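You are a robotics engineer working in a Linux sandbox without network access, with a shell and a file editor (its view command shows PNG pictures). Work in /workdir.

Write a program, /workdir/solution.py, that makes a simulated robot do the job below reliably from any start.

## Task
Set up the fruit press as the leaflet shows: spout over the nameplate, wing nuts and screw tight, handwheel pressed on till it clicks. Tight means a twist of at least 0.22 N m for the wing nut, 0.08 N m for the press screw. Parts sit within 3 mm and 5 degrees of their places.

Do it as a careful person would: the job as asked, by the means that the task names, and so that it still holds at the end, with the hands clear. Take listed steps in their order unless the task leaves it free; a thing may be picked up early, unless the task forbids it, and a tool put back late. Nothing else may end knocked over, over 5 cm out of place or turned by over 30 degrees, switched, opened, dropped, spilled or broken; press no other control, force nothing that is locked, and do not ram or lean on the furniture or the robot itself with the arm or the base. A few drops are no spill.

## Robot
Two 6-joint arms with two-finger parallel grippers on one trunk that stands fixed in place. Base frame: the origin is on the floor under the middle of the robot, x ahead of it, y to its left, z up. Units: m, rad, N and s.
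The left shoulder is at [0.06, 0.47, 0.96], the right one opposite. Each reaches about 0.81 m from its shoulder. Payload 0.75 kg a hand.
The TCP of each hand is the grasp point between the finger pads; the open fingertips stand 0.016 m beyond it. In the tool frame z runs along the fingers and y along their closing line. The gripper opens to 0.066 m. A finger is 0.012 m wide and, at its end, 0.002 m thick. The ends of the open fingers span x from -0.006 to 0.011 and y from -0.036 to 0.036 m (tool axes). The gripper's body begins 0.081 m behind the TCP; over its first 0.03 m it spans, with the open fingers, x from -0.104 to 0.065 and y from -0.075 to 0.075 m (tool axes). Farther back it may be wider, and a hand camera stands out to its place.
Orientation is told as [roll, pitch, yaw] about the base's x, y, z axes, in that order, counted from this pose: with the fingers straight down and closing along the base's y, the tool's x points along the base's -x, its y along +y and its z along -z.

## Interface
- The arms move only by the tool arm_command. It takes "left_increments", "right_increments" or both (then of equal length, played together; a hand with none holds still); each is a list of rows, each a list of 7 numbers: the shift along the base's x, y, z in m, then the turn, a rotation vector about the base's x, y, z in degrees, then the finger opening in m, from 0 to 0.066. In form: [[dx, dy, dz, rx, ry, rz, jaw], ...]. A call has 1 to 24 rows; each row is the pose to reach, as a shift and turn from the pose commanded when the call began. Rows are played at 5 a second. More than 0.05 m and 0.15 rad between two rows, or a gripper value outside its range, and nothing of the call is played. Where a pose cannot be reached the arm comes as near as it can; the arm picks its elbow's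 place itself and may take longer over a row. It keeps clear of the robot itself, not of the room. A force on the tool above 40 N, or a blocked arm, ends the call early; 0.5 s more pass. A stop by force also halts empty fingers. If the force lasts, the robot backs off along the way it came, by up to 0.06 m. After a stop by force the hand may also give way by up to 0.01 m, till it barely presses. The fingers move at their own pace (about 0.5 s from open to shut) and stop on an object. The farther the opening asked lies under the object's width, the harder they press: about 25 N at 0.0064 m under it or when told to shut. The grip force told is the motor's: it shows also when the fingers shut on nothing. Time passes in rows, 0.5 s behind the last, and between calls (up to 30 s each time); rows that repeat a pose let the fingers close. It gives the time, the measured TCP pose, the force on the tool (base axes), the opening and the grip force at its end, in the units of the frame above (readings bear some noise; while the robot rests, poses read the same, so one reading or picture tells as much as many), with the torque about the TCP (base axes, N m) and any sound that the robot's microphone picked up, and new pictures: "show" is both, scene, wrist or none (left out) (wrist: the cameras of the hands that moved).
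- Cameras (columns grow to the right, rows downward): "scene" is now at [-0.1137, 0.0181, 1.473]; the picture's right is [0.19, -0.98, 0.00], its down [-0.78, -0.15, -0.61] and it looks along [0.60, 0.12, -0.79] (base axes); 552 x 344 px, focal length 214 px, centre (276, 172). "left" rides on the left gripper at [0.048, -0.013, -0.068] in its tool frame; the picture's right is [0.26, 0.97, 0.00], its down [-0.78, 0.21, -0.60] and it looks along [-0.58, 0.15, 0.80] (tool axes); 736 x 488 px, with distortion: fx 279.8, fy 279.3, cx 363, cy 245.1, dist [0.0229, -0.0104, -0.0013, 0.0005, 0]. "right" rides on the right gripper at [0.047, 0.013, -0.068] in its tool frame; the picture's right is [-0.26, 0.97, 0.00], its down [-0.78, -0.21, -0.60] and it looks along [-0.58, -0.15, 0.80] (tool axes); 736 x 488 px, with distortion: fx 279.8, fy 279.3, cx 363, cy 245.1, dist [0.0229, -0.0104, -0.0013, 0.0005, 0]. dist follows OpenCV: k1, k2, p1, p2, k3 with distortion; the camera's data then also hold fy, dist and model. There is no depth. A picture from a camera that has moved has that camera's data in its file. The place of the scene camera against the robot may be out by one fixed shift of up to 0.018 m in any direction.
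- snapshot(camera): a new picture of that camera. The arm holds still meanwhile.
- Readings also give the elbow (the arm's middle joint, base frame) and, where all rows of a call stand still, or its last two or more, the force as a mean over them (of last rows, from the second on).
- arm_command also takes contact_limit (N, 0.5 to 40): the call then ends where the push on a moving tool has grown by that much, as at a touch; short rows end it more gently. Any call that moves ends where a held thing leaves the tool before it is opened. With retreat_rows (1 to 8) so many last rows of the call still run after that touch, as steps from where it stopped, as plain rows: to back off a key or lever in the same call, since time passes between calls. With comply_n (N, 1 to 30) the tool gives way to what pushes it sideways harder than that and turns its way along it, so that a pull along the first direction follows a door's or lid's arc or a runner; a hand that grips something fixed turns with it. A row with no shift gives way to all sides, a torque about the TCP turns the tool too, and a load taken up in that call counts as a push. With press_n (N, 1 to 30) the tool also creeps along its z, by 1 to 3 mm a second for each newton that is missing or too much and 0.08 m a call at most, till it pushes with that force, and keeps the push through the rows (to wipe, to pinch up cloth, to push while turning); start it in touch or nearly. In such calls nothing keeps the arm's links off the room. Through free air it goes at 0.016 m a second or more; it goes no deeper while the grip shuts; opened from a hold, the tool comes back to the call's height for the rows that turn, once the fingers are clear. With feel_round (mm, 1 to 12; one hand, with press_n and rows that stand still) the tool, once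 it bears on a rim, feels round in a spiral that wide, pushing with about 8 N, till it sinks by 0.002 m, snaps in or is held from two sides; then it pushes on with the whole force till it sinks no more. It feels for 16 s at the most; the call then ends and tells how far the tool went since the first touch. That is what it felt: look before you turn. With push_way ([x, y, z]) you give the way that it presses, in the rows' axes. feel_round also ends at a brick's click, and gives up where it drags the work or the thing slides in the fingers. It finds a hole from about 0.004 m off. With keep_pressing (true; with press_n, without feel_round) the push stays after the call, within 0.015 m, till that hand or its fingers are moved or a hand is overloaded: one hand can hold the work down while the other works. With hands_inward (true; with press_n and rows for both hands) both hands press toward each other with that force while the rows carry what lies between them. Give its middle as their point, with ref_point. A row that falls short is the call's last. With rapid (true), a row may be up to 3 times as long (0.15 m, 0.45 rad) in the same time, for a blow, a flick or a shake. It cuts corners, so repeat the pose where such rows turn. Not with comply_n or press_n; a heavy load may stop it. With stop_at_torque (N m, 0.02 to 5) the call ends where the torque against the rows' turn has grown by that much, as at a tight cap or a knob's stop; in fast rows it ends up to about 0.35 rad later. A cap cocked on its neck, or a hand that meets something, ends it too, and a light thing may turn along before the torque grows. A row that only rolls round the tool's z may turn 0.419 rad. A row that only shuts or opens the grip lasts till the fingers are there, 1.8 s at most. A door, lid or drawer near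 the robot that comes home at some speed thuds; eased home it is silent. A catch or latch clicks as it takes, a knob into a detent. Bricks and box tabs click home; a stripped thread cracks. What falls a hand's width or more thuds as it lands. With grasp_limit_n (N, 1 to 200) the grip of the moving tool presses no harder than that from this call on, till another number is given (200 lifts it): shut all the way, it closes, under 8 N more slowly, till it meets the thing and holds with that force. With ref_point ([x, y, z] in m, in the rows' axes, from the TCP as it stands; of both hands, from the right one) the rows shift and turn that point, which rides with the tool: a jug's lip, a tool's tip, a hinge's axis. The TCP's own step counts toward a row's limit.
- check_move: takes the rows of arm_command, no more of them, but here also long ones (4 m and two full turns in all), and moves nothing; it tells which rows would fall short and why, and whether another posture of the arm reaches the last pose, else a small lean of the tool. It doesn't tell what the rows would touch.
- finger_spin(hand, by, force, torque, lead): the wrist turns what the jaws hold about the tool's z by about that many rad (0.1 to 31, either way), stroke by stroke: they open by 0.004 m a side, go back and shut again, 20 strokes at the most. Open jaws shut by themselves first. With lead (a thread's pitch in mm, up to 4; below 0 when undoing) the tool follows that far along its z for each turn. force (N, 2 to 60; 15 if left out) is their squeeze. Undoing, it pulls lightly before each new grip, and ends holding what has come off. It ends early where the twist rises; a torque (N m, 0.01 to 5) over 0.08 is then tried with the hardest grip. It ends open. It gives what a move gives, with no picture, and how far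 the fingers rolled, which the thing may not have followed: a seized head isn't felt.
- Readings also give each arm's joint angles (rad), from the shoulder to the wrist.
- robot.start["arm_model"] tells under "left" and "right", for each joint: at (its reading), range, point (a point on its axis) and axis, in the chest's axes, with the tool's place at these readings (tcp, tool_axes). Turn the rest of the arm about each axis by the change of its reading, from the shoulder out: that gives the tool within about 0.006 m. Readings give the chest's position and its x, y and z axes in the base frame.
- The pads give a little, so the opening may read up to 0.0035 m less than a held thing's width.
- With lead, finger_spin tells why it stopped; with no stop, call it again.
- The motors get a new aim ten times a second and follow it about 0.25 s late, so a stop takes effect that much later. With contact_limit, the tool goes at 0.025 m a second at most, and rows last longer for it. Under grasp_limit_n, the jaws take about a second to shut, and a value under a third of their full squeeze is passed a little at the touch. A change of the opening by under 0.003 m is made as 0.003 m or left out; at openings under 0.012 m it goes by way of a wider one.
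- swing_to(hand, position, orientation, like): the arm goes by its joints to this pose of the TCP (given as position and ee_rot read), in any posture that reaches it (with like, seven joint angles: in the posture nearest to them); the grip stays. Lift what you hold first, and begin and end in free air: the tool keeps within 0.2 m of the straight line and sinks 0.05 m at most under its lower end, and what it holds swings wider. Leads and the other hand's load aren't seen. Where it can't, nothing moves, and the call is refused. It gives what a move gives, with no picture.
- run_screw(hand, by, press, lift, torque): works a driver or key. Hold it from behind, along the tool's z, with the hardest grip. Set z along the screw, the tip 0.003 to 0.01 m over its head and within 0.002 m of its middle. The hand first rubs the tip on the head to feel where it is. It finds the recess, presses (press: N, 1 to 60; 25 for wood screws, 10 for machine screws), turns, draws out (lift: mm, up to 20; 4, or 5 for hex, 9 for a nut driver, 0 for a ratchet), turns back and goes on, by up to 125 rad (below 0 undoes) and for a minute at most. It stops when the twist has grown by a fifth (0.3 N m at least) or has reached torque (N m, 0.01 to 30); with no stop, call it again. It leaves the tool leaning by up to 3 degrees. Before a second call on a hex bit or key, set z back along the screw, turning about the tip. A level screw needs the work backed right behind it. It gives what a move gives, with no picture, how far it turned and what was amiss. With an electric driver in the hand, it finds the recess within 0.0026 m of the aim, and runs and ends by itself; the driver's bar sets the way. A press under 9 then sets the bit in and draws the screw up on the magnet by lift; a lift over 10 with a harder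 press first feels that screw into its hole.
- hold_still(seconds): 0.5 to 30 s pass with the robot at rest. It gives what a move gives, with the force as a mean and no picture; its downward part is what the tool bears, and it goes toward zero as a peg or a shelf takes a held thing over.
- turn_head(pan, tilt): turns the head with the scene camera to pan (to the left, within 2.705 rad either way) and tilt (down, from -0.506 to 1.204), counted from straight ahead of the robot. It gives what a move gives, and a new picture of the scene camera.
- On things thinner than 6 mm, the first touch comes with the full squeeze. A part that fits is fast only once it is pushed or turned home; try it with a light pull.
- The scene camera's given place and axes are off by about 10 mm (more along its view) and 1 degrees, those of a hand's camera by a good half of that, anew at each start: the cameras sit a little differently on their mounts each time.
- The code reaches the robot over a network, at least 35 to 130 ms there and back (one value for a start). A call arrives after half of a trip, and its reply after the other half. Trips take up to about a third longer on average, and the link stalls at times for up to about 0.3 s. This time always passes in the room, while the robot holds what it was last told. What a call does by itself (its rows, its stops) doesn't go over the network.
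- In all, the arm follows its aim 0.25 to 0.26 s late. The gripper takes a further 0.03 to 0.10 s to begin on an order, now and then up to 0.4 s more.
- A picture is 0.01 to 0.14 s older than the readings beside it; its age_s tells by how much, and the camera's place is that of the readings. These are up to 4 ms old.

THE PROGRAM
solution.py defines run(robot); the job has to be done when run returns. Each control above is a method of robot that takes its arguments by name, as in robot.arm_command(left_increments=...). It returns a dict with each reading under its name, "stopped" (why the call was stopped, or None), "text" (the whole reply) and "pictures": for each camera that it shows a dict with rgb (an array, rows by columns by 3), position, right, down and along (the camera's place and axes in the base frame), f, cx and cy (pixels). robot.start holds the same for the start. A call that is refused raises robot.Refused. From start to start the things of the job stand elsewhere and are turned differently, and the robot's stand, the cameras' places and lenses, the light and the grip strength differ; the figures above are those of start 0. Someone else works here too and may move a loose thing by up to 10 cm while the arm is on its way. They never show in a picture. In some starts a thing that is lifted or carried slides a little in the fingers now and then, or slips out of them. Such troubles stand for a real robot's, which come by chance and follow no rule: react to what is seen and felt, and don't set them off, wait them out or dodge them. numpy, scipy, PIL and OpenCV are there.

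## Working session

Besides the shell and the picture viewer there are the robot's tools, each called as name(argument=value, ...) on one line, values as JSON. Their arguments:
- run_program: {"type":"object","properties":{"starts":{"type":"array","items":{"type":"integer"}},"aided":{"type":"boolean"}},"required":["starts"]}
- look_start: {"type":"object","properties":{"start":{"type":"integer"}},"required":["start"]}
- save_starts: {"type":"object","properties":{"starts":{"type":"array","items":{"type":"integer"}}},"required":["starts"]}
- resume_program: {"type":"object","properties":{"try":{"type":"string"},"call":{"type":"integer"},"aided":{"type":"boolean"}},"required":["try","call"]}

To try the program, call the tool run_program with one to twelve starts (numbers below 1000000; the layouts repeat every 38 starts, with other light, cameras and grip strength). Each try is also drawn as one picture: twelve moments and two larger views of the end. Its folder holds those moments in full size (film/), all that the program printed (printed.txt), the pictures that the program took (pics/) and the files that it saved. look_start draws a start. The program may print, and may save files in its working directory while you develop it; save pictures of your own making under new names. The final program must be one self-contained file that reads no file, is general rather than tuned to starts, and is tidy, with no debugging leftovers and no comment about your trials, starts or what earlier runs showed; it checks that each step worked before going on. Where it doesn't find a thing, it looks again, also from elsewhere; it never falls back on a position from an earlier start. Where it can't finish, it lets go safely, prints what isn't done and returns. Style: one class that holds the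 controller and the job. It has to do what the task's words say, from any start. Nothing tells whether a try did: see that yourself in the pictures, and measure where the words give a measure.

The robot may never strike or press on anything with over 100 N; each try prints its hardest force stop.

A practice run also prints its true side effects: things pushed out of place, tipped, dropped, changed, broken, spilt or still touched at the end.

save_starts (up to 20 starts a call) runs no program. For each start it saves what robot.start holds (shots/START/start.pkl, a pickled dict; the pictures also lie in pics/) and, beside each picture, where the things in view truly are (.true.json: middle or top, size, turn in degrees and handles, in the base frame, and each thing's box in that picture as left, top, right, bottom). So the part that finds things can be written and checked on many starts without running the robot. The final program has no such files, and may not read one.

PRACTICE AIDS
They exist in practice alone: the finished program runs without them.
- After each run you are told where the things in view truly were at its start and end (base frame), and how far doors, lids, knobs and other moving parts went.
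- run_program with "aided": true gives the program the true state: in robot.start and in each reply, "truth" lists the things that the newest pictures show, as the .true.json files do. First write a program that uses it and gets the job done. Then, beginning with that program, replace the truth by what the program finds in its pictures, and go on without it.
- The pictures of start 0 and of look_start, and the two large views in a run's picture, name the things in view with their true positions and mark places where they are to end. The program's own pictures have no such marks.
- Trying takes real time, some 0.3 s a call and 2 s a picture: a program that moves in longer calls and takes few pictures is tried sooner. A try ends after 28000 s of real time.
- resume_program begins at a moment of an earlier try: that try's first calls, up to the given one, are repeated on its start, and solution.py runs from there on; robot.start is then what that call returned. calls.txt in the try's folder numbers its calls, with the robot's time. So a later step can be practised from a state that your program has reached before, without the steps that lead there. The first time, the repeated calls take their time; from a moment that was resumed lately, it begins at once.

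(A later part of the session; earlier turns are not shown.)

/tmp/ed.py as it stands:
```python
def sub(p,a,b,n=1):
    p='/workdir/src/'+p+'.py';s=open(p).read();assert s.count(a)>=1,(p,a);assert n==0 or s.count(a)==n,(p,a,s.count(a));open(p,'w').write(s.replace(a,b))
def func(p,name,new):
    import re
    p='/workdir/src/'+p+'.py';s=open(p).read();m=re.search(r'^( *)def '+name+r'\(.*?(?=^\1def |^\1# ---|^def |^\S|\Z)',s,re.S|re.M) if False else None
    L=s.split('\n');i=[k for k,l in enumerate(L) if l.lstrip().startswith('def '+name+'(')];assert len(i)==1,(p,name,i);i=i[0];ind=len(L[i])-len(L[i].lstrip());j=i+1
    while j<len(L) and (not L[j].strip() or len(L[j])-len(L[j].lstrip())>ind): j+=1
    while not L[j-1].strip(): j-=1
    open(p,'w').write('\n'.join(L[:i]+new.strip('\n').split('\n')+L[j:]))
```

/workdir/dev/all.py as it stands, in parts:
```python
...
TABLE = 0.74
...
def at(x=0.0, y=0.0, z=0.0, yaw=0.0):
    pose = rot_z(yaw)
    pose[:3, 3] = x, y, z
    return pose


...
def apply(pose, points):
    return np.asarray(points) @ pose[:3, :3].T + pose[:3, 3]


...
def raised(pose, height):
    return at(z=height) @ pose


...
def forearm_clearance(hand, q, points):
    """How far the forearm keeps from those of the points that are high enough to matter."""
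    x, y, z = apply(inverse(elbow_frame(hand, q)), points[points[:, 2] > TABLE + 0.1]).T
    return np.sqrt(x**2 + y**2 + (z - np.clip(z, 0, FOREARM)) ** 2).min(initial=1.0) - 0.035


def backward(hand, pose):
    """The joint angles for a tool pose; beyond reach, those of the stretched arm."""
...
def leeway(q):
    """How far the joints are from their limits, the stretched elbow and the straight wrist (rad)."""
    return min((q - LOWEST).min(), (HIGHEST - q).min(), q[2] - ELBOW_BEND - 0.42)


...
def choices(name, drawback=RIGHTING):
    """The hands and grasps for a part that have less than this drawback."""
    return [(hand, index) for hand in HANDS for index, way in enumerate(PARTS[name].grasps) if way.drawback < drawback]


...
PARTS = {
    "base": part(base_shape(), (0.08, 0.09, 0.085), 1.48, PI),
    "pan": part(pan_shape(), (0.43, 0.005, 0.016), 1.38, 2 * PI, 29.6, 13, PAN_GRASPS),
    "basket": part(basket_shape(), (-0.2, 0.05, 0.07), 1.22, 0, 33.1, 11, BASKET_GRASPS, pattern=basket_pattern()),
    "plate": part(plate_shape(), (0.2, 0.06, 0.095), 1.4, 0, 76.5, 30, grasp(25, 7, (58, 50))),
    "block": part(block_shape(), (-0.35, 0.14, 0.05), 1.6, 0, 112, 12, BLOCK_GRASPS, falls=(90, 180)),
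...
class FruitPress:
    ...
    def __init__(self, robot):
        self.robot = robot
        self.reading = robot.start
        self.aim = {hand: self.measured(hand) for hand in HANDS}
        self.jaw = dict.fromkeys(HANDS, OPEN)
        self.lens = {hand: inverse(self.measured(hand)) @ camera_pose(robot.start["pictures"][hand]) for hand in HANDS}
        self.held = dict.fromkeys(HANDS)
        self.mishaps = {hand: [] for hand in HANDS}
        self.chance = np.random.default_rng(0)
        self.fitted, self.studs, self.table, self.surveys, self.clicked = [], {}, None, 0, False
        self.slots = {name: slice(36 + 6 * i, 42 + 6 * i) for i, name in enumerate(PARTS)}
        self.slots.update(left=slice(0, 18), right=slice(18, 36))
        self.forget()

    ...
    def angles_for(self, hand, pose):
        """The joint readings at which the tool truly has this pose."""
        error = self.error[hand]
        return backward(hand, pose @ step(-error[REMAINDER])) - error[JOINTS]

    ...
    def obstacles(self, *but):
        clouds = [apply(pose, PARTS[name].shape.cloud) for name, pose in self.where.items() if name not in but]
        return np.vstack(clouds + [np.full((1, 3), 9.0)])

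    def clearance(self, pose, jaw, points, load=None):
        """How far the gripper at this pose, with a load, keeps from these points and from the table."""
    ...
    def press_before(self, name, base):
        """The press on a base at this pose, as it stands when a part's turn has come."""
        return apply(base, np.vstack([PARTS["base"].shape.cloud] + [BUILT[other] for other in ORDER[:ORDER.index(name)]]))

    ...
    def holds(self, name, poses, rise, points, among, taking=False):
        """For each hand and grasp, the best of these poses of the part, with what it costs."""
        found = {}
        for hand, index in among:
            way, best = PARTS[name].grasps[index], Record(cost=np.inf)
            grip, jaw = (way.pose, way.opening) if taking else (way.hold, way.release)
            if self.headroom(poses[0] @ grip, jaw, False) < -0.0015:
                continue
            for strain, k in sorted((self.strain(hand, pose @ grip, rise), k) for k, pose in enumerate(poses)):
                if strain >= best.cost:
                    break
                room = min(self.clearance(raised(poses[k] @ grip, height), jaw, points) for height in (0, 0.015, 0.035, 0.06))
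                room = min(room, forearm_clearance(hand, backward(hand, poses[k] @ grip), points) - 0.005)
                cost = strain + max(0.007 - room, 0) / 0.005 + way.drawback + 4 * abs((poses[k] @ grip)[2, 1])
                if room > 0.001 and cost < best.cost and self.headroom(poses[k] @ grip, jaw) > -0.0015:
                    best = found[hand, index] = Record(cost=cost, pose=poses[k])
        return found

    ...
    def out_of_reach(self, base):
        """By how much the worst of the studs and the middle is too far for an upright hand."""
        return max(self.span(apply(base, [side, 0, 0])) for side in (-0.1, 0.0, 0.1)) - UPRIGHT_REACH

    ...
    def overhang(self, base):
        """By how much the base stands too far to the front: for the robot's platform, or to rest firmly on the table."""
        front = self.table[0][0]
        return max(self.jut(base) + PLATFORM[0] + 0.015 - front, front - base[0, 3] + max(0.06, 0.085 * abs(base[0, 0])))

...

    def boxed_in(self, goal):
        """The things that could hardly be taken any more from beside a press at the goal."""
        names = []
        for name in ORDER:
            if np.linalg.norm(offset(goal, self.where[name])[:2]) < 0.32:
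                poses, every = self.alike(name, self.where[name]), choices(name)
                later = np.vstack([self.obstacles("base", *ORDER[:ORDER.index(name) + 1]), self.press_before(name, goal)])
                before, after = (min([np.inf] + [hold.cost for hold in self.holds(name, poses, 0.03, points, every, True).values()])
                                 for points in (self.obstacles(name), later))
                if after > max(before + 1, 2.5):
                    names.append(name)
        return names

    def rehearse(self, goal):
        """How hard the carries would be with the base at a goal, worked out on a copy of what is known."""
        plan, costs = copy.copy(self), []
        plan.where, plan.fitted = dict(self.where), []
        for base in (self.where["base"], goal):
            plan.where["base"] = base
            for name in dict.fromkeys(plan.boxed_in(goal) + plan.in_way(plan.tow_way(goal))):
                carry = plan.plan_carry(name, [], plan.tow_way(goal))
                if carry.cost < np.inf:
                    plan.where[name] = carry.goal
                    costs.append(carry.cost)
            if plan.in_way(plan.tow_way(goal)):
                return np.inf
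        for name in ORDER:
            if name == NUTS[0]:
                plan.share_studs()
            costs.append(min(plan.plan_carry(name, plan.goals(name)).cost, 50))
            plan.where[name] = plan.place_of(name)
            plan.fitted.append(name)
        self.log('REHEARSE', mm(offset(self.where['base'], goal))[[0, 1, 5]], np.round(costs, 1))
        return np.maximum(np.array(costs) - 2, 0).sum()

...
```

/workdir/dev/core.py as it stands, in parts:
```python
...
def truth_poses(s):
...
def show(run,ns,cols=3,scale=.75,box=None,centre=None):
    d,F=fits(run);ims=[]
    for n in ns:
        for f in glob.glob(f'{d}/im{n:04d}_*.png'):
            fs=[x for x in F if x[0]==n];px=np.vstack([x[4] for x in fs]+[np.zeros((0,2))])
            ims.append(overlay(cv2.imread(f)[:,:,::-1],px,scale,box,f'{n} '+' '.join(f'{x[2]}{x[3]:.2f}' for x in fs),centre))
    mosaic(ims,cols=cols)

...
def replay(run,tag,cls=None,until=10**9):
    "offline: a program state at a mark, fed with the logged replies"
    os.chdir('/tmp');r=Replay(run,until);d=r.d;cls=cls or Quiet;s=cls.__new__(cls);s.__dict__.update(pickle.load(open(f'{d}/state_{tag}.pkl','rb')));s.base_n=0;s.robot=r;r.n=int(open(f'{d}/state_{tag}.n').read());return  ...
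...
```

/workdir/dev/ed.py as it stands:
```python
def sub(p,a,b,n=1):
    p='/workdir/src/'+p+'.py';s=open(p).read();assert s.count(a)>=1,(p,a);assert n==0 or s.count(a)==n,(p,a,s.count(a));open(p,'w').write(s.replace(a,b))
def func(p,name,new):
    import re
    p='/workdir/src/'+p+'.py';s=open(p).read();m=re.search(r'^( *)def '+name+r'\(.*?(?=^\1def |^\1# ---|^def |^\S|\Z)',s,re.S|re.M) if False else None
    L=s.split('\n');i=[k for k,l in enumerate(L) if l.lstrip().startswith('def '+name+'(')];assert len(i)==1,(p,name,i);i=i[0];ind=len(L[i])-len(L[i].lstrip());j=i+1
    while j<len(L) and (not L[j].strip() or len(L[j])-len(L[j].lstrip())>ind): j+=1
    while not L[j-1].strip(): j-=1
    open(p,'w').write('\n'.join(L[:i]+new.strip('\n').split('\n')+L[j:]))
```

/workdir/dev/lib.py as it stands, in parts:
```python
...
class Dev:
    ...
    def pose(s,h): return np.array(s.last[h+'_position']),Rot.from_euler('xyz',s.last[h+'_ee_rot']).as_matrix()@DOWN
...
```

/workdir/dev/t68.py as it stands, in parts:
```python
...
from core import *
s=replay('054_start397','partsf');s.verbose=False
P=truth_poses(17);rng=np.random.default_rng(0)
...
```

```bash
cd /workdir/dev && export OMP_NUM_THREADS=1 OPENBLAS_NUM_THREADS=1 && (timeout 560 python3 t6.py 0 > /tmp/old0.txt 2>&1 & timeout 560 python3 t6.py 1 > /tmp/old1.txt 2>&1; wait); cat /tmp/old0.txt /tmp/old1.txt | cut -c1-220
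```

```text
0 18 s tow [-160  -34    0] jut 36 beam#>1.1 llll | 
2 23 s tow [-159    1  -20] jut -66 beam#>1.2 rlll | 
4 27 s tow [-195  -70  -90] jut -13 beam#>1.1 llllllr | 
6 24 s tow [-177  -56   20] jut 4 beam#>1.1 llrrr | pan l2.2>l1.1 screw r5.7*>r1.7 
8 54 s tow [-71  16  40] jut -67 screw#>4.8 beam>2.0 lrr | nut2 r3.4*>r0.1 
   [-71.  16.  20.] [3.4, 7.0] 
   [-71.  16.  40.] [4.8, 3.4]
10 18 s tow [-230 -146   10] jut 30 screw#>1.5 beam>1.1 llllll | wheel r2.7 
12 22 s tow [-132  -56    0] jut -53 beam#>1.2 lrlr | nut1 l5.2*>l0.0 
14 29 s tow [-94  -9  20] jut -15 beam#>1.0 rrr | nut2 r4.3*>r0.1 screw r3.6 
16 28 s tow [-106   -3    0] jut -23 beam#>1.1 lll | nut1 r5.3*>r0.0 nut2 l7.0*>l0.0 
18 27 s tow [-26 -18   0] jut -104 r | beam r2.3* nut1 l1.3>r0.1 
1 20 s tow [-147    8    0] jut -26 beam#>1.2 lrrr | 
3 24 s tow [-82  -3  10] jut -92 beam#>1.1 rr | 
5 26 s tow [-105  -56  -10] jut -113 nut1#>1.1 nut2#>1.2 rrr | 
7 26 s tow [-68  41 -40] jut -74 beam>3.2 rlr | 
9 21 s tow [-65 -17  60] jut -57 beam>3.5 llrrr | 
11 29 s tow [-64  40  60] jut -57 beam>3.2 rrrr | nut2 r4.0*>r0.1 screw r3.3 
13 25 s tow [-119  -37    0] jut -86 screw#>1.4 lrrr | 
15 18 s tow [-190   54    0] jut -5 beam#>1.1 nut1#>1.8 block>1.2 rrrrr | 
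17 150 s tow [-115 -106  -10] jut -41 beam#>1.1 basket>1.1 lllr | screw l8.3*>l1.6 
   [ -85. -121.  -10.] [50.0] 
   [-115. -106.  -10.] [8.3] 
   [ -85. -121.   10.] [8.3] 
   [ -85. -121.  -30.] [50.0] 
   [-115. -106.  -30.] [50.0] 
   [-115. -106.   10.] [8.3]
```

```bash
cd /workdir/dev && cat > t69.py <<'E'
"layout 17: cost of taking the screw, and forearm room, for base goals"
from core import *
s=replay('054_start397','partsf');s.verbose=False
P=truth_poses(17);s.where['screw']=P['screw'];pose=P['screw']
free=s.holds('screw',[pose],.03,np.full((1,3),9.),choices('screw'),True)
G=PARTS['screw'].grasps
print([(h,i,round(np.degrees(G[i].lean)),G[i].drawback,round(v.cost,2),round(leeway(s.angles_for(h,raised(pose@G[i].pose,.03))),2)) for (h,i),v in free.items()])
for yaw in (-93,-70,-110,-45,0):
  print('yaw',yaw)
  for x in (.30,.33,.36,.39):
    row=[]
    for y in (-.05,-.02,.01,.04,.07,.1):
        goal=at(x,y,TABLE,np.radians(yaw));o=[]
        for pts in (apply(goal,PARTS['base'].shape.cloud),s.press_before('screw',goal)):
            o.append(max(min(forearm_clearance(h,backward(h,pose@G[i].pose),pts),s.clearance(pose@G[i].pose,.05,pts)) for h,i in free))
        row.append(f'{o[0]*1e3:4.0f}/{o[1]*1e3:4.0f} r{s.out_of_reach(goal)*1e3:4.0f} o{s.overhang(goal)*1e3:4.0f}')
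    print(x,' | '.join(row))
E
OMP_NUM_THREADS=1 python3 t69.py; uptime; ls /workdir/runs/059_start1043*/
```

```text
[('left', 36, 48, 1.2, np.float64(3.41), np.float64(0.07)), ('left', 37, 54, 1.2, np.float64(3.54), np.float64(0.08))]
yaw -93
0.3   50/  46 r -76 o  -9 |   50/  47 r -52 o  -9 |   47/  38 r -43 o  -9 |   35/  25 r -70 o  -9 |   29/  20 r -63 o  -9 |   30/  24 r -37 o  -9
0.33   42/  34 r -60 o -39 |   41/  28 r -37 o -39 |   24/  14 r -29 o -39 |   13/   3 r -54 o -39 |   11/   5 r -48 o -39 |   19/  16 r -23 o -39
0.36   22/  16 r -43 o -69 |   18/   5 r -21 o -69 |    1/  -9 r -13 o -69 |   -7/ -14 r -38 o -69 |    0/  -3 r -32 o -69 |   17/   3 r  -7 o -69
0.39    3/  -4 r -25 o -99 |   -4/ -17 r  -4 o -99 |  -23/ -32 r   4 o -99 |  -18/ -22 r -20 o -99 |    1/ -15 r -15 o -99 |   18/ -18 r   9 o -99
yaw -70
0.3   50/  47 r -78 o  23 |   50/  50 r -52 o  23 |   50/  50 r -43 o  23 |   47/  46 r -64 o  23 |   47/  40 r -38 o  23 |   39/  35 r -23 o  23
0.33   48/  28 r -63 o  -7 |   43/  30 r -37 o  -7 |   37/  33 r -29 o  -7 |   31/  30 r -47 o  -7 |   27/  25 r -22 o  -7 |   24/  19 r  -7 o  -7
0.36   32/  16 r -46 o -37 |   26/  10 r -21 o -37 |   21/  13 r -13 o -37 |   15/  10 r -28 o -37 |    9/   8 r  -5 o -37 |   10/   1 r  10 o -37
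0.39   17/  -4 r -28 o -67 |   10/ -10 r  -4 o -67 |    5/  -7 r   4 o -67 |   -0/  -9 r  -9 o -67 |   -0/  -9 r  14 o -67 |   -2/ -18 r  28 o -67
yaw -110
0.3   43/  35 r -55 o  23 |   45/  31 r -52 o  23 |   28/  19 r -43 o  23 |   15/   8 r -70 o  23 |   12/   4 r -71 o  23 |   17/  12 r -54 o  23
0.33   23/  15 r -39 o  -7 |   22/   7 r -37 o  -7 |    4/  -4 r -29 o  -7 |   -6/ -13 r -54 o  -7 |   -2/  -7 r -57 o  -7 |   13/   7 r -42 o  -7
0.36    3/  -7 r -21 o -37 |    1/ -16 r -21 o -37 |  -19/ -25 r -13 o -37 |  -21/ -24 r -38 o -37 |   -3/ -11 r -43 o -37 |   19/  -2 r -27 o -37
0.39  -16/ -26 r  -2 o -67 |  -21/ -34 r  -4 o -67 |  -28/ -32 r   4 o -67 |   -7/ -28 r -20 o -67 |    7/ -21 r -27 o -67 |   13/ -18 r -12 o -67
yaw -45
0.3   49/  49 r -78 o  52 |   36/  36 r -52 o  52 |   28/  28 r -43 o  52 |   31/  31 r -24 o  52 |   30/  20 r   1 o  52 |   17/   7 r -23 o  52
0.33   37/  37 r -63 o  22 |   24/  24 r -37 o  22 |   12/  12 r -29 o  22 |   11/  11 r  -6 o  22 |   12/   6 r  18 o  22 |   -1/  -5 r  -5 o  22
0.36   24/  22 r -46 o  -8 |   11/  11 r -21 o  -8 |    0/   0 r -10 o  -8 |   -0/  -0 r  13 o  -8 |   -6/  -7 r  36 o  -8 |   -8/ -18 r  14 o  -8
0.39   11/   2 r -28 o -38 |   -0/  -0 r  -4 o -38 |   -0/  -0 r  11 o -38 |   -7/  -7 r  33 o -38 |  -15/ -19 r  55 o -38 |  -17/ -31 r  34 o -38
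yaw 0
0.3   38/  38 r -22 o  34 |   22/  22 r   2 o  34 |   15/   6 r  10 o  34 |   -1/ -10 r -14 o  34 |   -1/ -18 r -37 o  34 |  -21/ -31 r -60 o  34
0.33   20/  20 r  -2 o   4 |    7/   7 r  21 o   4 |    4/  -0 r  28 o   4 |  -17/ -26 r   5 o   4 |  -22/ -32 r -17 o   4 |  -29/ -34 r -39 o   4
0.36    1/   1 r  18 o -26 |    1/   1 r  40 o -26 |  -18/ -18 r  48 o -26 |  -22/ -27 r  25 o -26 |  -35/ -35 r   4 o -26 |  -16/ -33 r -17 o -26
0.39   -2/  -2 r  39 o -56 |  -11/ -11 r  60 o -56 |  -31/ -31 r  68 o -56 |  -34/ -34 r  46 o -56 |  -33/ -33 r  25 o -56 |  -30/ -33 r   5 o -56
 22:08:37 up  5:40,  0 users,  load average: 1.33, 1.64, 1.18
calls.txt
film
film.png
pics
printed.txt
solution.py
```

```bash
cd /workdir && python3 - <<'E'
import sys;sys.path.insert(0,'dev')
from ed import *
sub('f_skill','backward(hand, poses[k] @ grip), points) - 0.005)','backward(hand, poses[k] @ grip), points) - self.forearm_margin)')
sub('e_ctl','        self.chance = np.random.default_rng(0)\n','        self.chance, self.forearm_margin = np.random.default_rng(0), 0.005\n')
sub('f_tow','''        """How hard the carries would be with the base at a goal, worked out on a copy of what is known."""
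''','''        """How hard the carries would be with the base at a goal, worked out on a copy of what is known, and with
        room for the base ending somewhat off that goal."""
''')
sub('f_tow','plan.where, plan.fitted = dict(self.where), []','plan.where, plan.fitted, plan.forearm_margin = dict(self.where), [], 0.018')
E
cd dev && export OMP_NUM_THREADS=1 OPENBLAS_NUM_THREADS=1 && (python3 t6.py 0 "[17]+list(range(0,38,2))+[0]*0" > /tmp/x.txt 2>&1 &) ; sleep 1; pkill -f t6.py; 
nohup python3 t6.py 0 "[x for k in [17]+list(range(0,36,2)) for x in (k,k)]" > /tmp/new0.txt 2>&1 &
nohup python3 t6.py 0 "[x for k in [k for k in range(1,38,2) if k!=17]+[36] for x in (k,k)]" > /tmp/new1.txt 2>&1 &
sleep 420; cat /tmp/new0.txt /tmp/new1.txt | cut -c1-200
```

```text
17 95 s tow [ -85 -121   10] jut -32 beam#>1.1 basket>1.1 lll | screw l8.3*>l1.6 
   [ -85. -121.  -10.] [50.0] 
   [-115. -106.  -10.] [8.1] 
   [ -85. -121.   10.] [7.0] 
   [ -85. -121.  -30.] [50.0]
0 17 s tow [-160  -34    0] jut 36 beam#>1.1 llll | 
2 22 s tow [-159    1  -20] jut -66 beam#>1.2 rlll | 
4 26 s tow [-195  -70  -90] jut -13 beam#>1.1 llllllr | 
6 23 s tow [-177  -56   20] jut 4 beam#>1.1 llrrr | pan l2.2>l1.1 screw r5.7*>r1.7 
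8 54 s tow [-71  16  40] jut -67 screw#>4.8 beam>2.0 lrr | nut2 r3.4*>r0.1 
   [-71.  16.  20.] [3.4, 7.0] 
   [-71.  16.  40.] [4.8, 3.4]
10 19 s tow [-230 -146   10] jut 30 screw#>1.5 beam>1.1 llllll | wheel r2.7 
1 18 s tow [-147    8    0] jut -26 beam#>1.2 lrrr | 
3 22 s tow [-82  -3  10] jut -92 beam#>1.1 rr | 
5 24 s tow [-105  -56  -10] jut -113 nut1#>1.1 nut2#>1.2 rrr | 
7 24 s tow [-68  41 -40] jut -74 beam>3.2 rlr | 
9 22 s tow [-65 -17  60] jut -57 beam>3.5 llrrr | 
11 30 s tow [-64  40  60] jut -57 beam>3.2 rrrr | nut2 r4.0*>r0.1 screw r3.3 
13 25 s tow [-119  -37    0] jut -86 screw#>1.4 lrrr | 
15 19 s tow [-190   54    0] jut -5 beam#>1.1 nut1#>1.8 block>1.2 rrrrr | 
19 20 s tow [-127  -44  -10] jut -79 nut2#>1.0 rlr | screw r5.3*>r1.6 
```

```bash
cd /workdir && pkill -f t6.py; cp /tmp/new0.txt /tmp/m18_0.txt; cp /tmp/new1.txt /tmp/m18_1.txt; python3 - <<'E'
import sys;sys.path.insert(0,'dev')
from ed import *
sub('f_tow','''        """How hard the carries would be with the base at a goal, worked out on a copy of what is known, and with
        room for the base ending somewhat off that goal."""
        plan, costs = copy.copy(self), []
        plan.where, plan.fitted, plan.forearm_margin = dict(self.where), [], 0.018
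''','''        """How hard the carries would be with the base at a goal."""
        plan, costs = self.draft(), []
''')
sub('f_tow','''    def boxed_in(self, goal):
''','''    def draft(self):
        """A copy of what is known, to plan ahead on.  It leaves the forearm more room, as the base may end off its goal."""
        plan = copy.copy(self)
        plan.where, plan.fitted, plan.forearm_margin = dict(self.where), [], 0.026
        return plan

    def boxed_in(self, goal):
''')
sub('f_tow','''[hold.cost for hold in self.holds(name, poses, 0.03, points, every, True).values()])
                                 for points in (self.obstacles(name), later))''','''[hold.cost for hold in plan.holds(name, poses, 0.03, points, every, True).values()])
                                 for plan, points in ((self, self.obstacles(name)), (self.draft(), later)))''')
E
cd dev && export OMP_NUM_THREADS=1 OPENBLAS_NUM_THREADS=1
nohup python3 t6.py 0 "[x for k in [17]+list(range(36,0,-2)) for x in (k,k)]" > /tmp/new0.txt 2>&1 &
nohup python3 t6.py 0 "[x for k in [k for k in range(37,0,-2) if k!=17]+[0] for x in (k,k)]" > /tmp/new1.txt 2>&1 &
sleep 570; cat /tmp/new0.txt /tmp/new1.txt | cut -c1-200
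```

```text
17 147 s tow [ -85 -121   10] jut -32 beam#>1.1 basket>1.1 lll screw##>7.0  | 
   [ -85. -121.  -10.] [50.0] 
   [-115. -106.  -10.] [50.0] 
   [ -85. -121.   10.] [7.5] 
   [ -85. -121.  -30.] [50.0] 
   [-115. -106.  -30.] [50.0] 
   [-115. -106.   10.] [8.3]
36 27 s tow [-97 -98  20] jut -114 beam#>2.6 llr | 
34 20 s tow [-120  -40  -10] jut -18 screw#>1.1 beam>1.2 lll | 
32 20 s tow [-96 -32  60] jut -96 beam>1.1 llrr | 
30 21 s tow [-163  -71    0] jut -51 beam#>1.1 lrrr | screw r6.8*>r1.5 
28 33 s tow [ -43 -174  -60] jut -70 basket#>1.0 nut1#>3.6 nut2#>1.1 beam>2.5 llrr | 
26 25 s tow [-128  -74   10] jut 1 screw#>1.1 beam>1.2 llll | 
24 18 s tow [-204   13  -80] jut 4 beam#>1.1 rrrrlr | 
22 23 s tow [-123  -42  -10] jut -22 nut2#>1.1 llr | beam l3.2* 
37 26 s tow [-129   13  -80] jut -65 beam#>1.0 rlrlrl | 
35 20 s tow [-148    5    0] jut -14 beam#>1.1 rllr | 
33 20 s tow [-111  -23   10] jut -53 beam#>1.1 lrr | 
31 22 s tow [-144    9    0] jut -55 beam#>1.1 screw#>1.1 rrrr | pan l1.1>l0.1 
29 48 s tow [-178   29    0] jut 2 beam#>4.1 nut1>1.3 lrrr | nut2 r5.7*>r0.0 
   [-178.   29.    0.] [4.1, 5.7] 
   [-178.   29.   20.] [4.1, 5.7]
27 29 s tow [-108   45    0] jut -62 block#>1.0 rr | 
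25 21 s tow [-25  25   0] jut -110 nut2#>4.3 rr | beam r2.3* 
23 21 s tow [-201   10    0] jut 19 beam#>1.7 nut1#>1.0 nut2#>1.1 lrrrrr | pan l2.4>l0.4 nut1 r2.4>r1.3 
21 21 s tow [-136  -45    0] jut -75 beam#>1.0 llll | 
19 20 s tow [-127  -44  -10] jut -79 nut2#>1.0 rlr | screw r5.3*>r1.6 
15 18 s tow [-190   54    0] jut -5 beam#>1.1 nut1#>1.8 block>1.2 rrrrr | 
13 24 s tow [-119  -37    0] jut -86 screw#>1.4 lrrr | 
```

```bash
cd /workdir && cat dev/stub.py && cp dev/stub.py solution.py && sleep 240; cat /tmp/new0.txt /tmp/new1.txt | cut -c1-200 | grep -v "^   "
```

```text
import sys; sys.path.insert(0,'/workdir/dev')
from core import *
def run(robot):
    Dev(Logger(robot)).work()
17 147 s tow [ -85 -121   10] jut -32 beam#>1.1 basket>1.1 lll screw##>7.0  | 
36 27 s tow [-97 -98  20] jut -114 beam#>2.6 llr | 
34 20 s tow [-120  -40  -10] jut -18 screw#>1.1 beam>1.2 lll | 
32 20 s tow [-96 -32  60] jut -96 beam>1.1 llrr | 
30 21 s tow [-163  -71    0] jut -51 beam#>1.1 lrrr | screw r6.8*>r1.5 
28 33 s tow [ -43 -174  -60] jut -70 basket#>1.0 nut1#>3.6 nut2#>1.1 beam>2.5 llrr | 
26 25 s tow [-128  -74   10] jut 1 screw#>1.1 beam>1.2 llll | 
24 18 s tow [-204   13  -80] jut 4 beam#>1.1 rrrrlr | 
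22 23 s tow [-123  -42  -10] jut -22 nut2#>1.1 llr | beam l3.2* 
20 25 s tow [-210   27   20] jut 8 beam#>1.1 lllll | nut2 r4.4*>r0.0 
18 25 s tow [-26 -18   0] jut -104 r | beam r2.3* nut1 l1.3>r0.1 
16 24 s tow [-106   -3    0] jut -23 beam#>1.1 lll | nut1 r5.3*>r0.0 nut2 l7.0*>l0.0 
14 27 s tow [-94  -9  20] jut -15 beam#>1.0 rrr | nut2 r4.3*>r0.1 screw r3.6 
12 21 s tow [-132  -56    0] jut -53 beam#>1.2 lrlr | nut1 l5.2*>l0.0 
10 19 s tow [-230 -146   10] jut 30 screw#>1.5 beam>1.1 llllll | wheel r2.7 
37 26 s tow [-129   13  -80] jut -65 beam#>1.0 rlrlrl | 
35 20 s tow [-148    5    0] jut -14 beam#>1.1 rllr | 
33 20 s tow [-111  -23   10] jut -53 beam#>1.1 lrr | 
31 22 s tow [-144    9    0] jut -55 beam#>1.1 screw#>1.1 rrrr | pan l1.1>l0.1 
29 48 s tow [-178   29    0] jut 2 beam#>4.1 nut1>1.3 lrrr | nut2 r5.7*>r0.0 
27 29 s tow [-108   45    0] jut -62 block#>1.0 rr | 
25 21 s tow [-25  25   0] jut -110 nut2#>4.3 rr | beam r2.3* 
23 21 s tow [-201   10    0] jut 19 beam#>1.7 nut1#>1.0 nut2#>1.1 lrrrrr | pan l2.4>l0.4 nut1 r2.4>r1.3 
21 21 s tow [-136  -45    0] jut -75 beam#>1.0 llll | 
19 20 s tow [-127  -44  -10] jut -79 nut2#>1.0 rlr | screw r5.3*>r1.6 
15 18 s tow [-190   54    0] jut -5 beam#>1.1 nut1#>1.8 block>1.2 rrrrr | 
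13 24 s tow [-119  -37    0] jut -86 screw#>1.4 lrrr | 
11 27 s tow [-64  40  60] jut -57 beam>3.2 rrrr | nut2 r4.0*>r0.1 screw r3.3 
9 21 s tow [-65 -17  60] jut -57 beam>3.5 llrrr | 
7 23 s tow [-68  41 -40] jut -74 beam>3.2 rlr | 
5 24 s tow [-105  -56  -10] jut -113 nut1#>1.1 nut2#>1.2 rrr | 
3 22 s tow [-82  -3  10] jut -92 beam#>1.1 rr | 
1 19 s tow [-147    8    0] jut -26 beam#>1.2 lrrr | 
0 18 s tow [-160  -34    0] jut 36 beam#>1.1 llll | 
```

run_program(starts=[435,473,511], aided=true)

```text
start 435: the program ran to its end; ended at 1481 s after 951 calls; force stops 0; side effects: none; picture: runs/060_start435/film.png
truly, at the start (base frame, m): press base middle [0.445, 0.146, 0.833], turned -78.0 degrees; juice pan middle [0.489, 0.413, 0.752], turned -107.0 degrees; slatted basket middle [0.485, -0.072, 0.775], turned -83.0 degrees; apple pulp bag middle [0.447, -0.361, 0.77], turned -2.0 degrees; pressing plate middle [0.506, 0.576, 0.763], turned 15.0 degrees; thrust block middle [0.333, 0.392, 0.753], turned 38.0 degrees; press beam middle [0.294, 0.085, 0.752], turned 86.0 degrees; wing nut middle [0.255, 0.252, 0.75], turned 110.0 degrees; wing nut middle [0.583, -0.179, 0.75], turned -48.0 degrees; press screw middle [0.599, 0.041, 0.751], turned -153.0 degrees; handwheel middle [0.356, -0.275, 0.75], turned 6.0 degrees; screw holder middle [0.396, -0.175, 0.765], turned -90.0 degrees
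truly, at the end (base frame, m): press base middle [0.321, 0.049, 0.833], turned -72.0 degrees; juice pan middle [0.308, 0.045, 0.782], turned -72.0 degrees; slatted basket middle [0.322, 0.05, 0.809], turned 26.0 degrees; pressing plate middle [0.321, 0.05, 0.839], turned -59.0 degrees; thrust block middle [0.321, 0.051, 0.865], turned -6.0 degrees; press beam middle [0.321, 0.05, 0.902], turned 107.0 degrees; wing nut middle [0.291, 0.144, 0.916], turned -76.0 degrees; wing nut middle [0.352, -0.046, 0.916], turned 35.0 degrees; press screw middle [0.321, 0.05, 0.913], turned -24.0 degrees; handwheel middle [0.321, 0.05, 0.944], turned -27.0 degrees; screw holder middle [0.396, -0.175, 0.765], turned -90.0 degrees
The fruit press is set up.

start 473: the program ran to its end; ended at 1512 s after 998 calls; force stops 0; side effects: none; picture: runs/060_start473/film.png
truly, at the start (base frame, m): press base middle [0.445, 0.146, 0.833], turned -78.0 degrees; juice pan middle [0.489, 0.413, 0.752], turned -107.0 degrees; slatted basket middle [0.485, -0.072, 0.775], turned -83.0 degrees; apple pulp bag middle [0.447, -0.361, 0.77], turned -2.0 degrees; pressing plate middle [0.506, 0.576, 0.763], turned 15.0 degrees; thrust block middle [0.333, 0.392, 0.753], turned 38.0 degrees; press beam middle [0.294, 0.085, 0.752], turned 86.0 degrees; wing nut middle [0.255, 0.252, 0.75], turned 110.0 degrees; wing nut middle [0.583, -0.179, 0.75], turned -48.0 degrees; press screw middle [0.599, 0.041, 0.751], turned -153.0 degrees; handwheel middle [0.356, -0.275, 0.75], turned 6.0 degrees; screw holder middle [0.396, -0.175, 0.765], turned -90.0 degrees
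truly, at the end (base frame, m): press base middle [0.288, 0.063, 0.833], turned -93.0 degrees; juice pan middle [0.303, 0.062, 0.782], turned 87.0 degrees; slatted basket middle [0.288, 0.063, 0.809], turned 6.0 degrees; pressing plate middle [0.287, 0.063, 0.839], turned -72.0 degrees; thrust block middle [0.287, 0.064, 0.865], turned -9.0 degrees; press beam middle [0.288, 0.062, 0.902], turned 87.0 degrees; wing nut middle [0.294, 0.162, 0.916], turned -61.0 degrees; wing nut middle [0.282, -0.037, 0.916], turned 59.0 degrees; press screw middle [0.288, 0.062, 0.913], turned 27.0 degrees; handwheel middle [0.288, 0.062, 0.944], turned -32.0 degrees; screw holder middle [0.396, -0.175, 0.765], turned -90.0 degrees
find the nameplate: the nameplate is not found
The fruit press is set up.

start 511: the program ran to its end; ended at 1472 s after 932 calls; force stops 0; side effects: none; picture: runs/060_start511/film.png
truly, at the start (base frame, m): press base middle [0.445, 0.145, 0.833], turned -78.0 degrees; juice pan middle [0.489, 0.413, 0.752], turned -107.0 degrees; slatted basket middle [0.485, -0.072, 0.775], turned -83.0 degrees; apple pulp bag middle [0.447, -0.361, 0.77], turned -2.0 degrees; pressing plate middle [0.506, 0.576, 0.763], turned 15.0 degrees; thrust block middle [0.333, 0.392, 0.753], turned 38.0 degrees; press beam middle [0.294, 0.085, 0.752], turned 86.0 degrees; wing nut middle [0.255, 0.252, 0.75], turned 110.0 degrees; wing nut middle [0.583, -0.179, 0.75], turned -48.0 degrees; press screw middle [0.599, 0.041, 0.751], turned -153.0 degrees; handwheel middle [0.356, -0.276, 0.75], turned 5.0 degrees; screw holder middle [0.396, -0.175, 0.765], turned -90.0 degrees
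truly, at the end (base frame, m): press base middle [0.355, 0.029, 0.833], turned -65.0 degrees; juice pan middle [0.341, 0.022, 0.782], turned -65.0 degrees; slatted basket middle [0.355, 0.03, 0.809], turned 34.0 degrees; pressing plate middle [0.355, 0.03, 0.839], turned -50.0 degrees; thrust block middle [0.355, 0.03, 0.865], turned 3.0 degrees; press beam middle [0.356, 0.029, 0.902], turned 116.0 degrees; wing nut middle [0.312, 0.12, 0.916], turned 110.0 degrees; wing nut middle [0.398, -0.061, 0.916], turned 27.0 degrees; press screw middle [0.356, 0.029, 0.913], turned 41.0 degrees; handwheel middle [0.356, 0.029, 0.944], turned -32.0 degrees; screw holder middle [0.396, -0.175, 0.765], turned -90.0 degrees
The fruit press is set up.
```

```bash
cd /workdir && grep -n "def face_base" -B32 -A40 src/e_find.py; grep -n "TOW\|PULLED\|MARK\|TROUBLE\|PLATE\|NAME\|FACE\|REHEARSE" runs/060_start473/dev.txt | head -40
```

```text
285-        self.table = np.array([max(front, PLATFORM[0] + 0.01), low[1]]), np.minimum(high, (low[0] + 0.43, 1))
286-
287-    def front_edge(self, inside):
288-        """Where the table ends toward the robot, going by its colour from a line that is still on it."""
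289-        hand = HANDS[1]
290-        self.stand_by(hand)
291-        self.travel(hand, pointing((0.26, -0.15, 1.05), 0.26))
292-        view = self.picture(hand)
293-        x, y = np.mgrid[inside + 0.06:inside - 0.12:-0.003, -0.4:0.1:0.005]
294-        seen = apply(inverse(self.tool(hand) @ self.seat(hand)), np.dstack([x, y, np.full(x.shape, TABLE)]))
295-        shown = self.unhidden(hand, view, None, seen, 0.005)
296-        colours = np.log(sample(cv2.GaussianBlur(view.rgb, (0, 0), 1.2), project(view, seen)) + 1)
297-        colours -= np.median(colours[shown & (x > inside)], 0)
298-        plain = shown & (np.abs(colours.mean(2)) < 0.5) & (np.ptp(colours, axis=2) < 0.12)
299-        ended = (x[:, 0] < inside) & (plain.sum(1) <= 0.5 * shown.sum(1))
300-        return x[ended.argmax(), 0] + 0.003 if ended.any() else inside - 0.03
301-
302-    def nameplate_vote(self, hand, view, fit):
303-        """Above zero if the base's side in view bears out that the nameplate is toward the base's -y, else below."""
304-        side = np.sign(inverse(fit.pose)[1, 3])
305-        x, z = np.meshgrid(np.arange(-0.11, 0.111, 0.001), np.arange(0.008, 0.021, 0.001))
306-        face = np.dstack([x, np.full(x.shape, side * 0.0794), z])
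307-        pixels, shown = project(view, apply(fit.pose, face)), self.unhidden(hand, view, "base", apply(fit.pose, face[6]), 0.002)
308-        middle, ends = shown & (np.abs(x[0]) < 0.035), shown & (np.abs(x[0]) > 0.055)
309-        tall = np.linalg.norm(pixels[0, 110] - pixels[-1, 110])
310-        squareness = side * unit(inverse(fit.pose)[:3, 3] - face[6, 110])[1]
311-        if squareness < 0.15 or middle.sum() < 50 or ends.sum() < 20 or tall < 2:
312-            return 0.0
313-        tone = sample(view.tones, pixels)[..., 0].mean(0)
314-        plainness = np.clip((tone[middle].mean() / np.median(tone[ends]) - 0.89) / 0.08, -1, 1)
315-        return side * plainness * min(1, squareness / 0.3)
316-
317:    def face_base(self):
318-        """Studies the base with both cameras, and turns its frame so that the nameplate is toward its -y."""
319-        for hand in HANDS:
320-            base, good = self.where["base"], 0
321-            middle = apply(base, [0, 0, 0.06])
322-            across = wrap(yaw_of(base) + PI / 2 - self.bearing(hand, middle), PI)
323-            face = apply(base, [0, 0.079 * np.sign(np.sin(yaw_of(base) - self.bearing(hand, middle) - across)), 0.02])
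324-            for view in ((face, 0.3, across, 0.3), (middle, 0.25, 0, 0.15), (face, 0.26, across / 2, 0.45),
325-                         (middle, 0.27, -0.9 * np.sign(across), 0.5), (face, 0.24, across, 0.6), (middle, 0.26, 0, 0.3, 1.5)):
326-                if (good < 3 or abs(self.votes) < 2) and self.look_at(hand, *view):
327-                    picture = self.picture(hand)
328-                    fit = self.sight(hand, picture, "base", 0.68)
329-                    good += fit.good
330-                    self.votes += self.nameplate_vote(hand, picture, fit) if fit.good else 0.0
331-                    self.log('votes', self.votes)
332-            need(good >= 2, "the base is not seen well")
333-        need(abs(self.votes) > 0.9, "the nameplate is not found")
334-        if self.votes < 0:
335-            self.restate("base", rot_z(PI))
336-            self.votes = -self.votes
337-
88:29 MARK partsf 48.3 []
104:29 REHEARSE [ -85.5 -116.2  -10. ] [ 1.1  1.1  0.2  0.1  0.3  0.   0.   0.1  1.8  0.1 50.   0.6]
120:29 REHEARSE [-115.5 -101.2  -10. ] [ 1.1  1.1  0.2  0.1  0.2  0.   0.   0.1  1.8  1.  50.   0.6]
138:29 REHEARSE [ -85.5 -116.2   10. ] [1.1 1.1 7.3 0.2 0.2 0.3 0.  0.  0.  1.8 0.  1.8 0.6]
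154:29 REHEARSE [ -85.5 -116.2  -30. ] [ 1.1  1.1  0.2  0.   0.3  0.   0.   0.1  1.8  0.  50.   0.6]
170:29 REHEARSE [-115.5 -101.2  -30. ] [ 1.1  1.1  0.2  0.   0.2  0.   0.   0.1  1.8  0.  50.   0.6]
188:29 REHEARSE [-145.5  -86.2  -10. ] [1.1 1.1 7.  0.2 0.1 0.2 0.  0.  0.1 1.8 1.  1.8 0.6]
189:29 TOW [-145.5  -86.2   -0.2    0.1   -0.1  -10. ]
216:96 PULLED left -0.1 [-0.0615 -0.0334 -0.    ] [-0.0862 -0.0491 -0.    ] 0.0144
221:110 PULLED left 0.1 [-0.0668 -0.0209  0.    ] [-0.0779 -0.0288 -0.    ] 0.015
226:125 PULLED right -0.1 [-0.0679 -0.0107 -0.    ] [-0.0836 -0.0075 -0.    ] 0.0135
231:138 PULLED left 0.1 [-0.0337  0.0041  0.    ] [-0.0374  0.0071 -0.    ] 0.0132
245:168 MARK reachd 273.9 []
270:197 TROUBLE find the nameplate the nameplate is not found
284:217 MARK nameplatef 380.6 []
306:254 MARK panp 431.7 [([0.2, 0.0, 180.0], 0.782, 0)]
331:289 MARK basketp 474.5 [([-1.1, 0.9, 99.0], 0.809, 0)]
359:328 MARK bagp 519.2 [([-1.1, 0.9, 158.0], 0.804, 0)]
387:363 MARK platep 563.0 [([0.1, -1.0, 21.0], 0.839, 0)]
425:398 MARK blockp 603.0 [([-0.9, -1.1, 84.0], 0.865, 0)]
450:436 MARK beamp 645.7 [([0.9, 1.1, 180.0], 0.902, 0)]
479:471 MARK nut1p 694.3 [([100.1, 0.2, 165.0], 0.923, 0)]
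569:619 MARK nut1t 937.5 [([100.2, -0.8, 152.0], 0.916, 0)]
594:652 MARK nut2p 980.6 [([-99.2, 0.8, 45.0], 0.923, 0), ([100.2, -0.8, 152.0], 0.916, 0)]
673:785 MARK nut2t 1185.7 [([-99.2, 0.8, 32.0], 0.916, 0), ([100.2, -0.8, 152.0], 0.916, 0)]
698:821 MARK screwp 1225.0 [([1.0, 0.1, 120.0], 0.923, 0)]
764:950 MARK screwt 1441.3 [([1.0, 0.1, 120.0], 0.913, 0)]
792:981 MARK wheelp 1479.1 [([1.0, 0.1, 61.0], 0.945, 0)]
804:997 MARK homep 1507.2 []
805:998 MARK withdraww 1511.5 []
```

View /workdir/runs/060_start473/film.png

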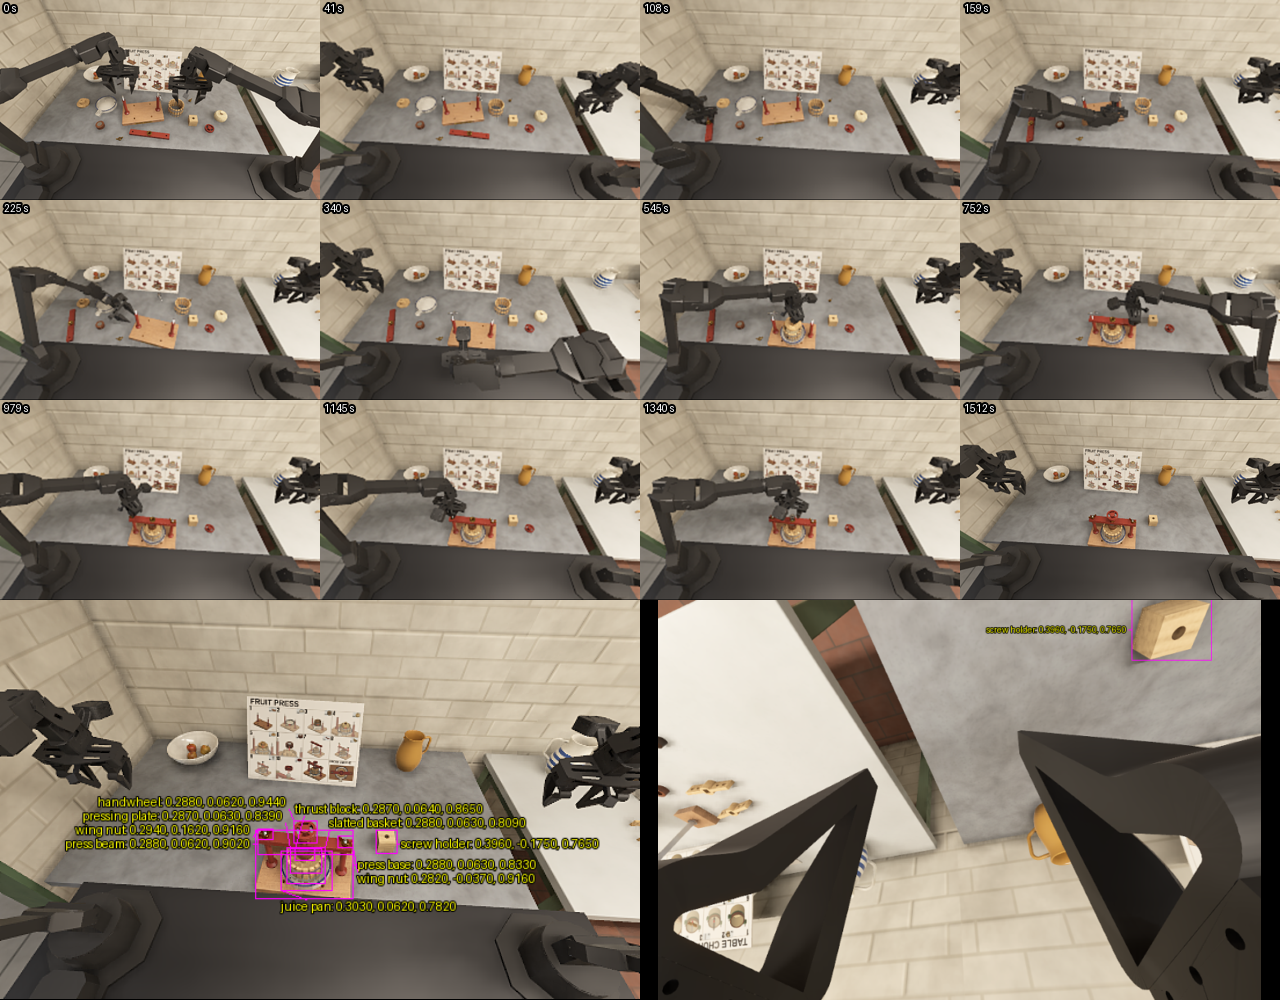

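```bash
cd /workdir && cp data/sol059.py solution.py && cmp solution.py runs/059_start1047/solution.py && echo "restored = version of the last unaided batch"; python3 -m py_compile solution.py && echo compiles; grep -nE "open\(|pickle|truth|/workdir|self\.log|self\.mark" solution.py; sed -n 245,284p runs/060_start473/dev.txt | grep -E "votes|TROUBLE|MARK" | cut -c1-80; for s in 435 511; do echo $s; grep votes runs/060_start$s/dev.txt | tr '\n' ' ' | cut -c1-300; echo; done; grep -l "nameplate is not found" runs/*/printed.txt; for f in runs/059_*/printed.txt; do echo "$f: $(sort $f | uniq -c | tr '\n' ';' | cut -c1-230)"; done
```

```text
restored = version of the last unaided batch
compiles
168 MARK reachd 273.9 []
171 votes -1.5290901635543372
173 votes -1.5290901635543372
175 votes -0.5290901635543372
178 votes -0.5290901635543372
181 votes -0.5290901635543372
183 votes -0.5290901635543372
186 votes 0.47090983644566276
188 votes 0.47090983644566276
190 votes 0.39396918073734977
192 votes 0.39396918073734977
195 votes 0.39396918073734977
197 votes 0.39396918073734977
197 TROUBLE find the nameplate the nameplate is not found
206 votes 1.3939691807373498
208 votes 1.3939691807373498
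210 votes 2.3939691807373498
213 votes 3.3939691807373498
215 votes 3.3939691807373498
217 votes 3.4419427241428826
217 MARK nameplatef 380.6 []
435
171 votes -3.6688393673997775 173 votes -3.6688393673997775 175 votes -2.6688393673997775 178 votes -3.6688393673997775 180 votes -3.6688393673997775 182 votes -4.6688393673997775 

511
158 votes -2.9426384489374344 160 votes -2.9426384489374344 162 votes -2.6479374389486496 165 votes -3.6479374389486496 167 votes -3.6479374389486496 169 votes -4.64793743894865 

runs/035_start114/printed.txt
runs/035_start124/printed.txt
runs/060_start473/printed.txt
runs/059_start1036/printed.txt:       1 The fruit press is set up.;      1 put on the basket: the basket does not sit in its place;
runs/059_start1037/printed.txt:       1 The fruit press is set up.;
runs/059_start1038/printed.txt:       1 The fruit press is set up.;
runs/059_start1039/printed.txt:       1 The fruit press is set up.;
runs/059_start1040/printed.txt:       1 The fruit press is set up.;      1 put on the screw: the arm was stopped on its way;
runs/059_start1041/printed.txt:       1 The fruit press is set up.;
runs/059_start1042/printed.txt:       1 The fruit press is set up.;      1 draw the base within reach: the arm was stopped on its way;      1 draw the base within reach: the hand was stopped;
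runs/059_start1043/printed.txt:       1 Not done: put on the screw; tighten the screw; put on the wheel; press the handwheel home;      6 put on the screw: there is no way to carry the screw;
runs/059_start1044/printed.txt:       1 The fruit press is set up.;
runs/059_start1045/printed.txt:       1 The fruit press is set up.;      1 put on the screw: the arm was stopped on its way;
runs/059_start1046/printed.txt:       1 The fruit press is set up.;
runs/059_start1047/printed.txt:       1 The fruit press is set up.;      1 put on the pan: the pan does not go into its place;
```

```bash
cd /workdir/dev && OMP_NUM_THREADS=1 timeout 100 python3 - <<'E'
from core import *
import re
txt=open('/workdir/runs/060_start473/dev.txt').read()
v=[(int(n),float(x)) for n,x in re.findall(r'(\d+) votes (\S+)',txt)]
ch=[n for (n,x),(m,y) in zip(v,[(0,0.)]+v) if abs(x-y)>1e-6];print(ch)
ns=(ch+[n for n,_ in v if n not in ch])[:6];print(ns)
show('060_start473',ns,3,.6)
E
grep -n "def mosaic" -A8 /workdir/dev/harness.py
```

```text
[171, 175, 186, 190, 206, 210, 213, 217]
[171, 175, 186, 190, 206, 210]
38:def mosaic(ims,out='/workdir/dev/v.png',cols=3):
39-    H=max(i.shape[0] for i in ims);W=max(i.shape[1] for i in ims)
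40-    ims=[cv2.copyMakeBorder(i,0,H-i.shape[0],0,W-i.shape[1],cv2.BORDER_CONSTANT) for i in ims]
41-    while len(ims)%cols: ims.append(ims[0]*0)
42-    cv2.imwrite(out,np.vstack([np.hstack(ims[i:i+cols]) for i in range(0,len(ims),cols)]))
43-def overlay(rgb,pixels,scale=2,box=None,label='',centre=None):
44-    im=cv2.resize(rgb[:,:,::-1],None,fx=scale,fy=scale,interpolation=cv2.INTER_CUBIC)
45-    for u in pixels: cv2.circle(im,tuple(((u+.5)*scale*8-4).astype(int)),7,(0,255,0),-1,cv2.LINE_AA,3)
46-    if box:
```

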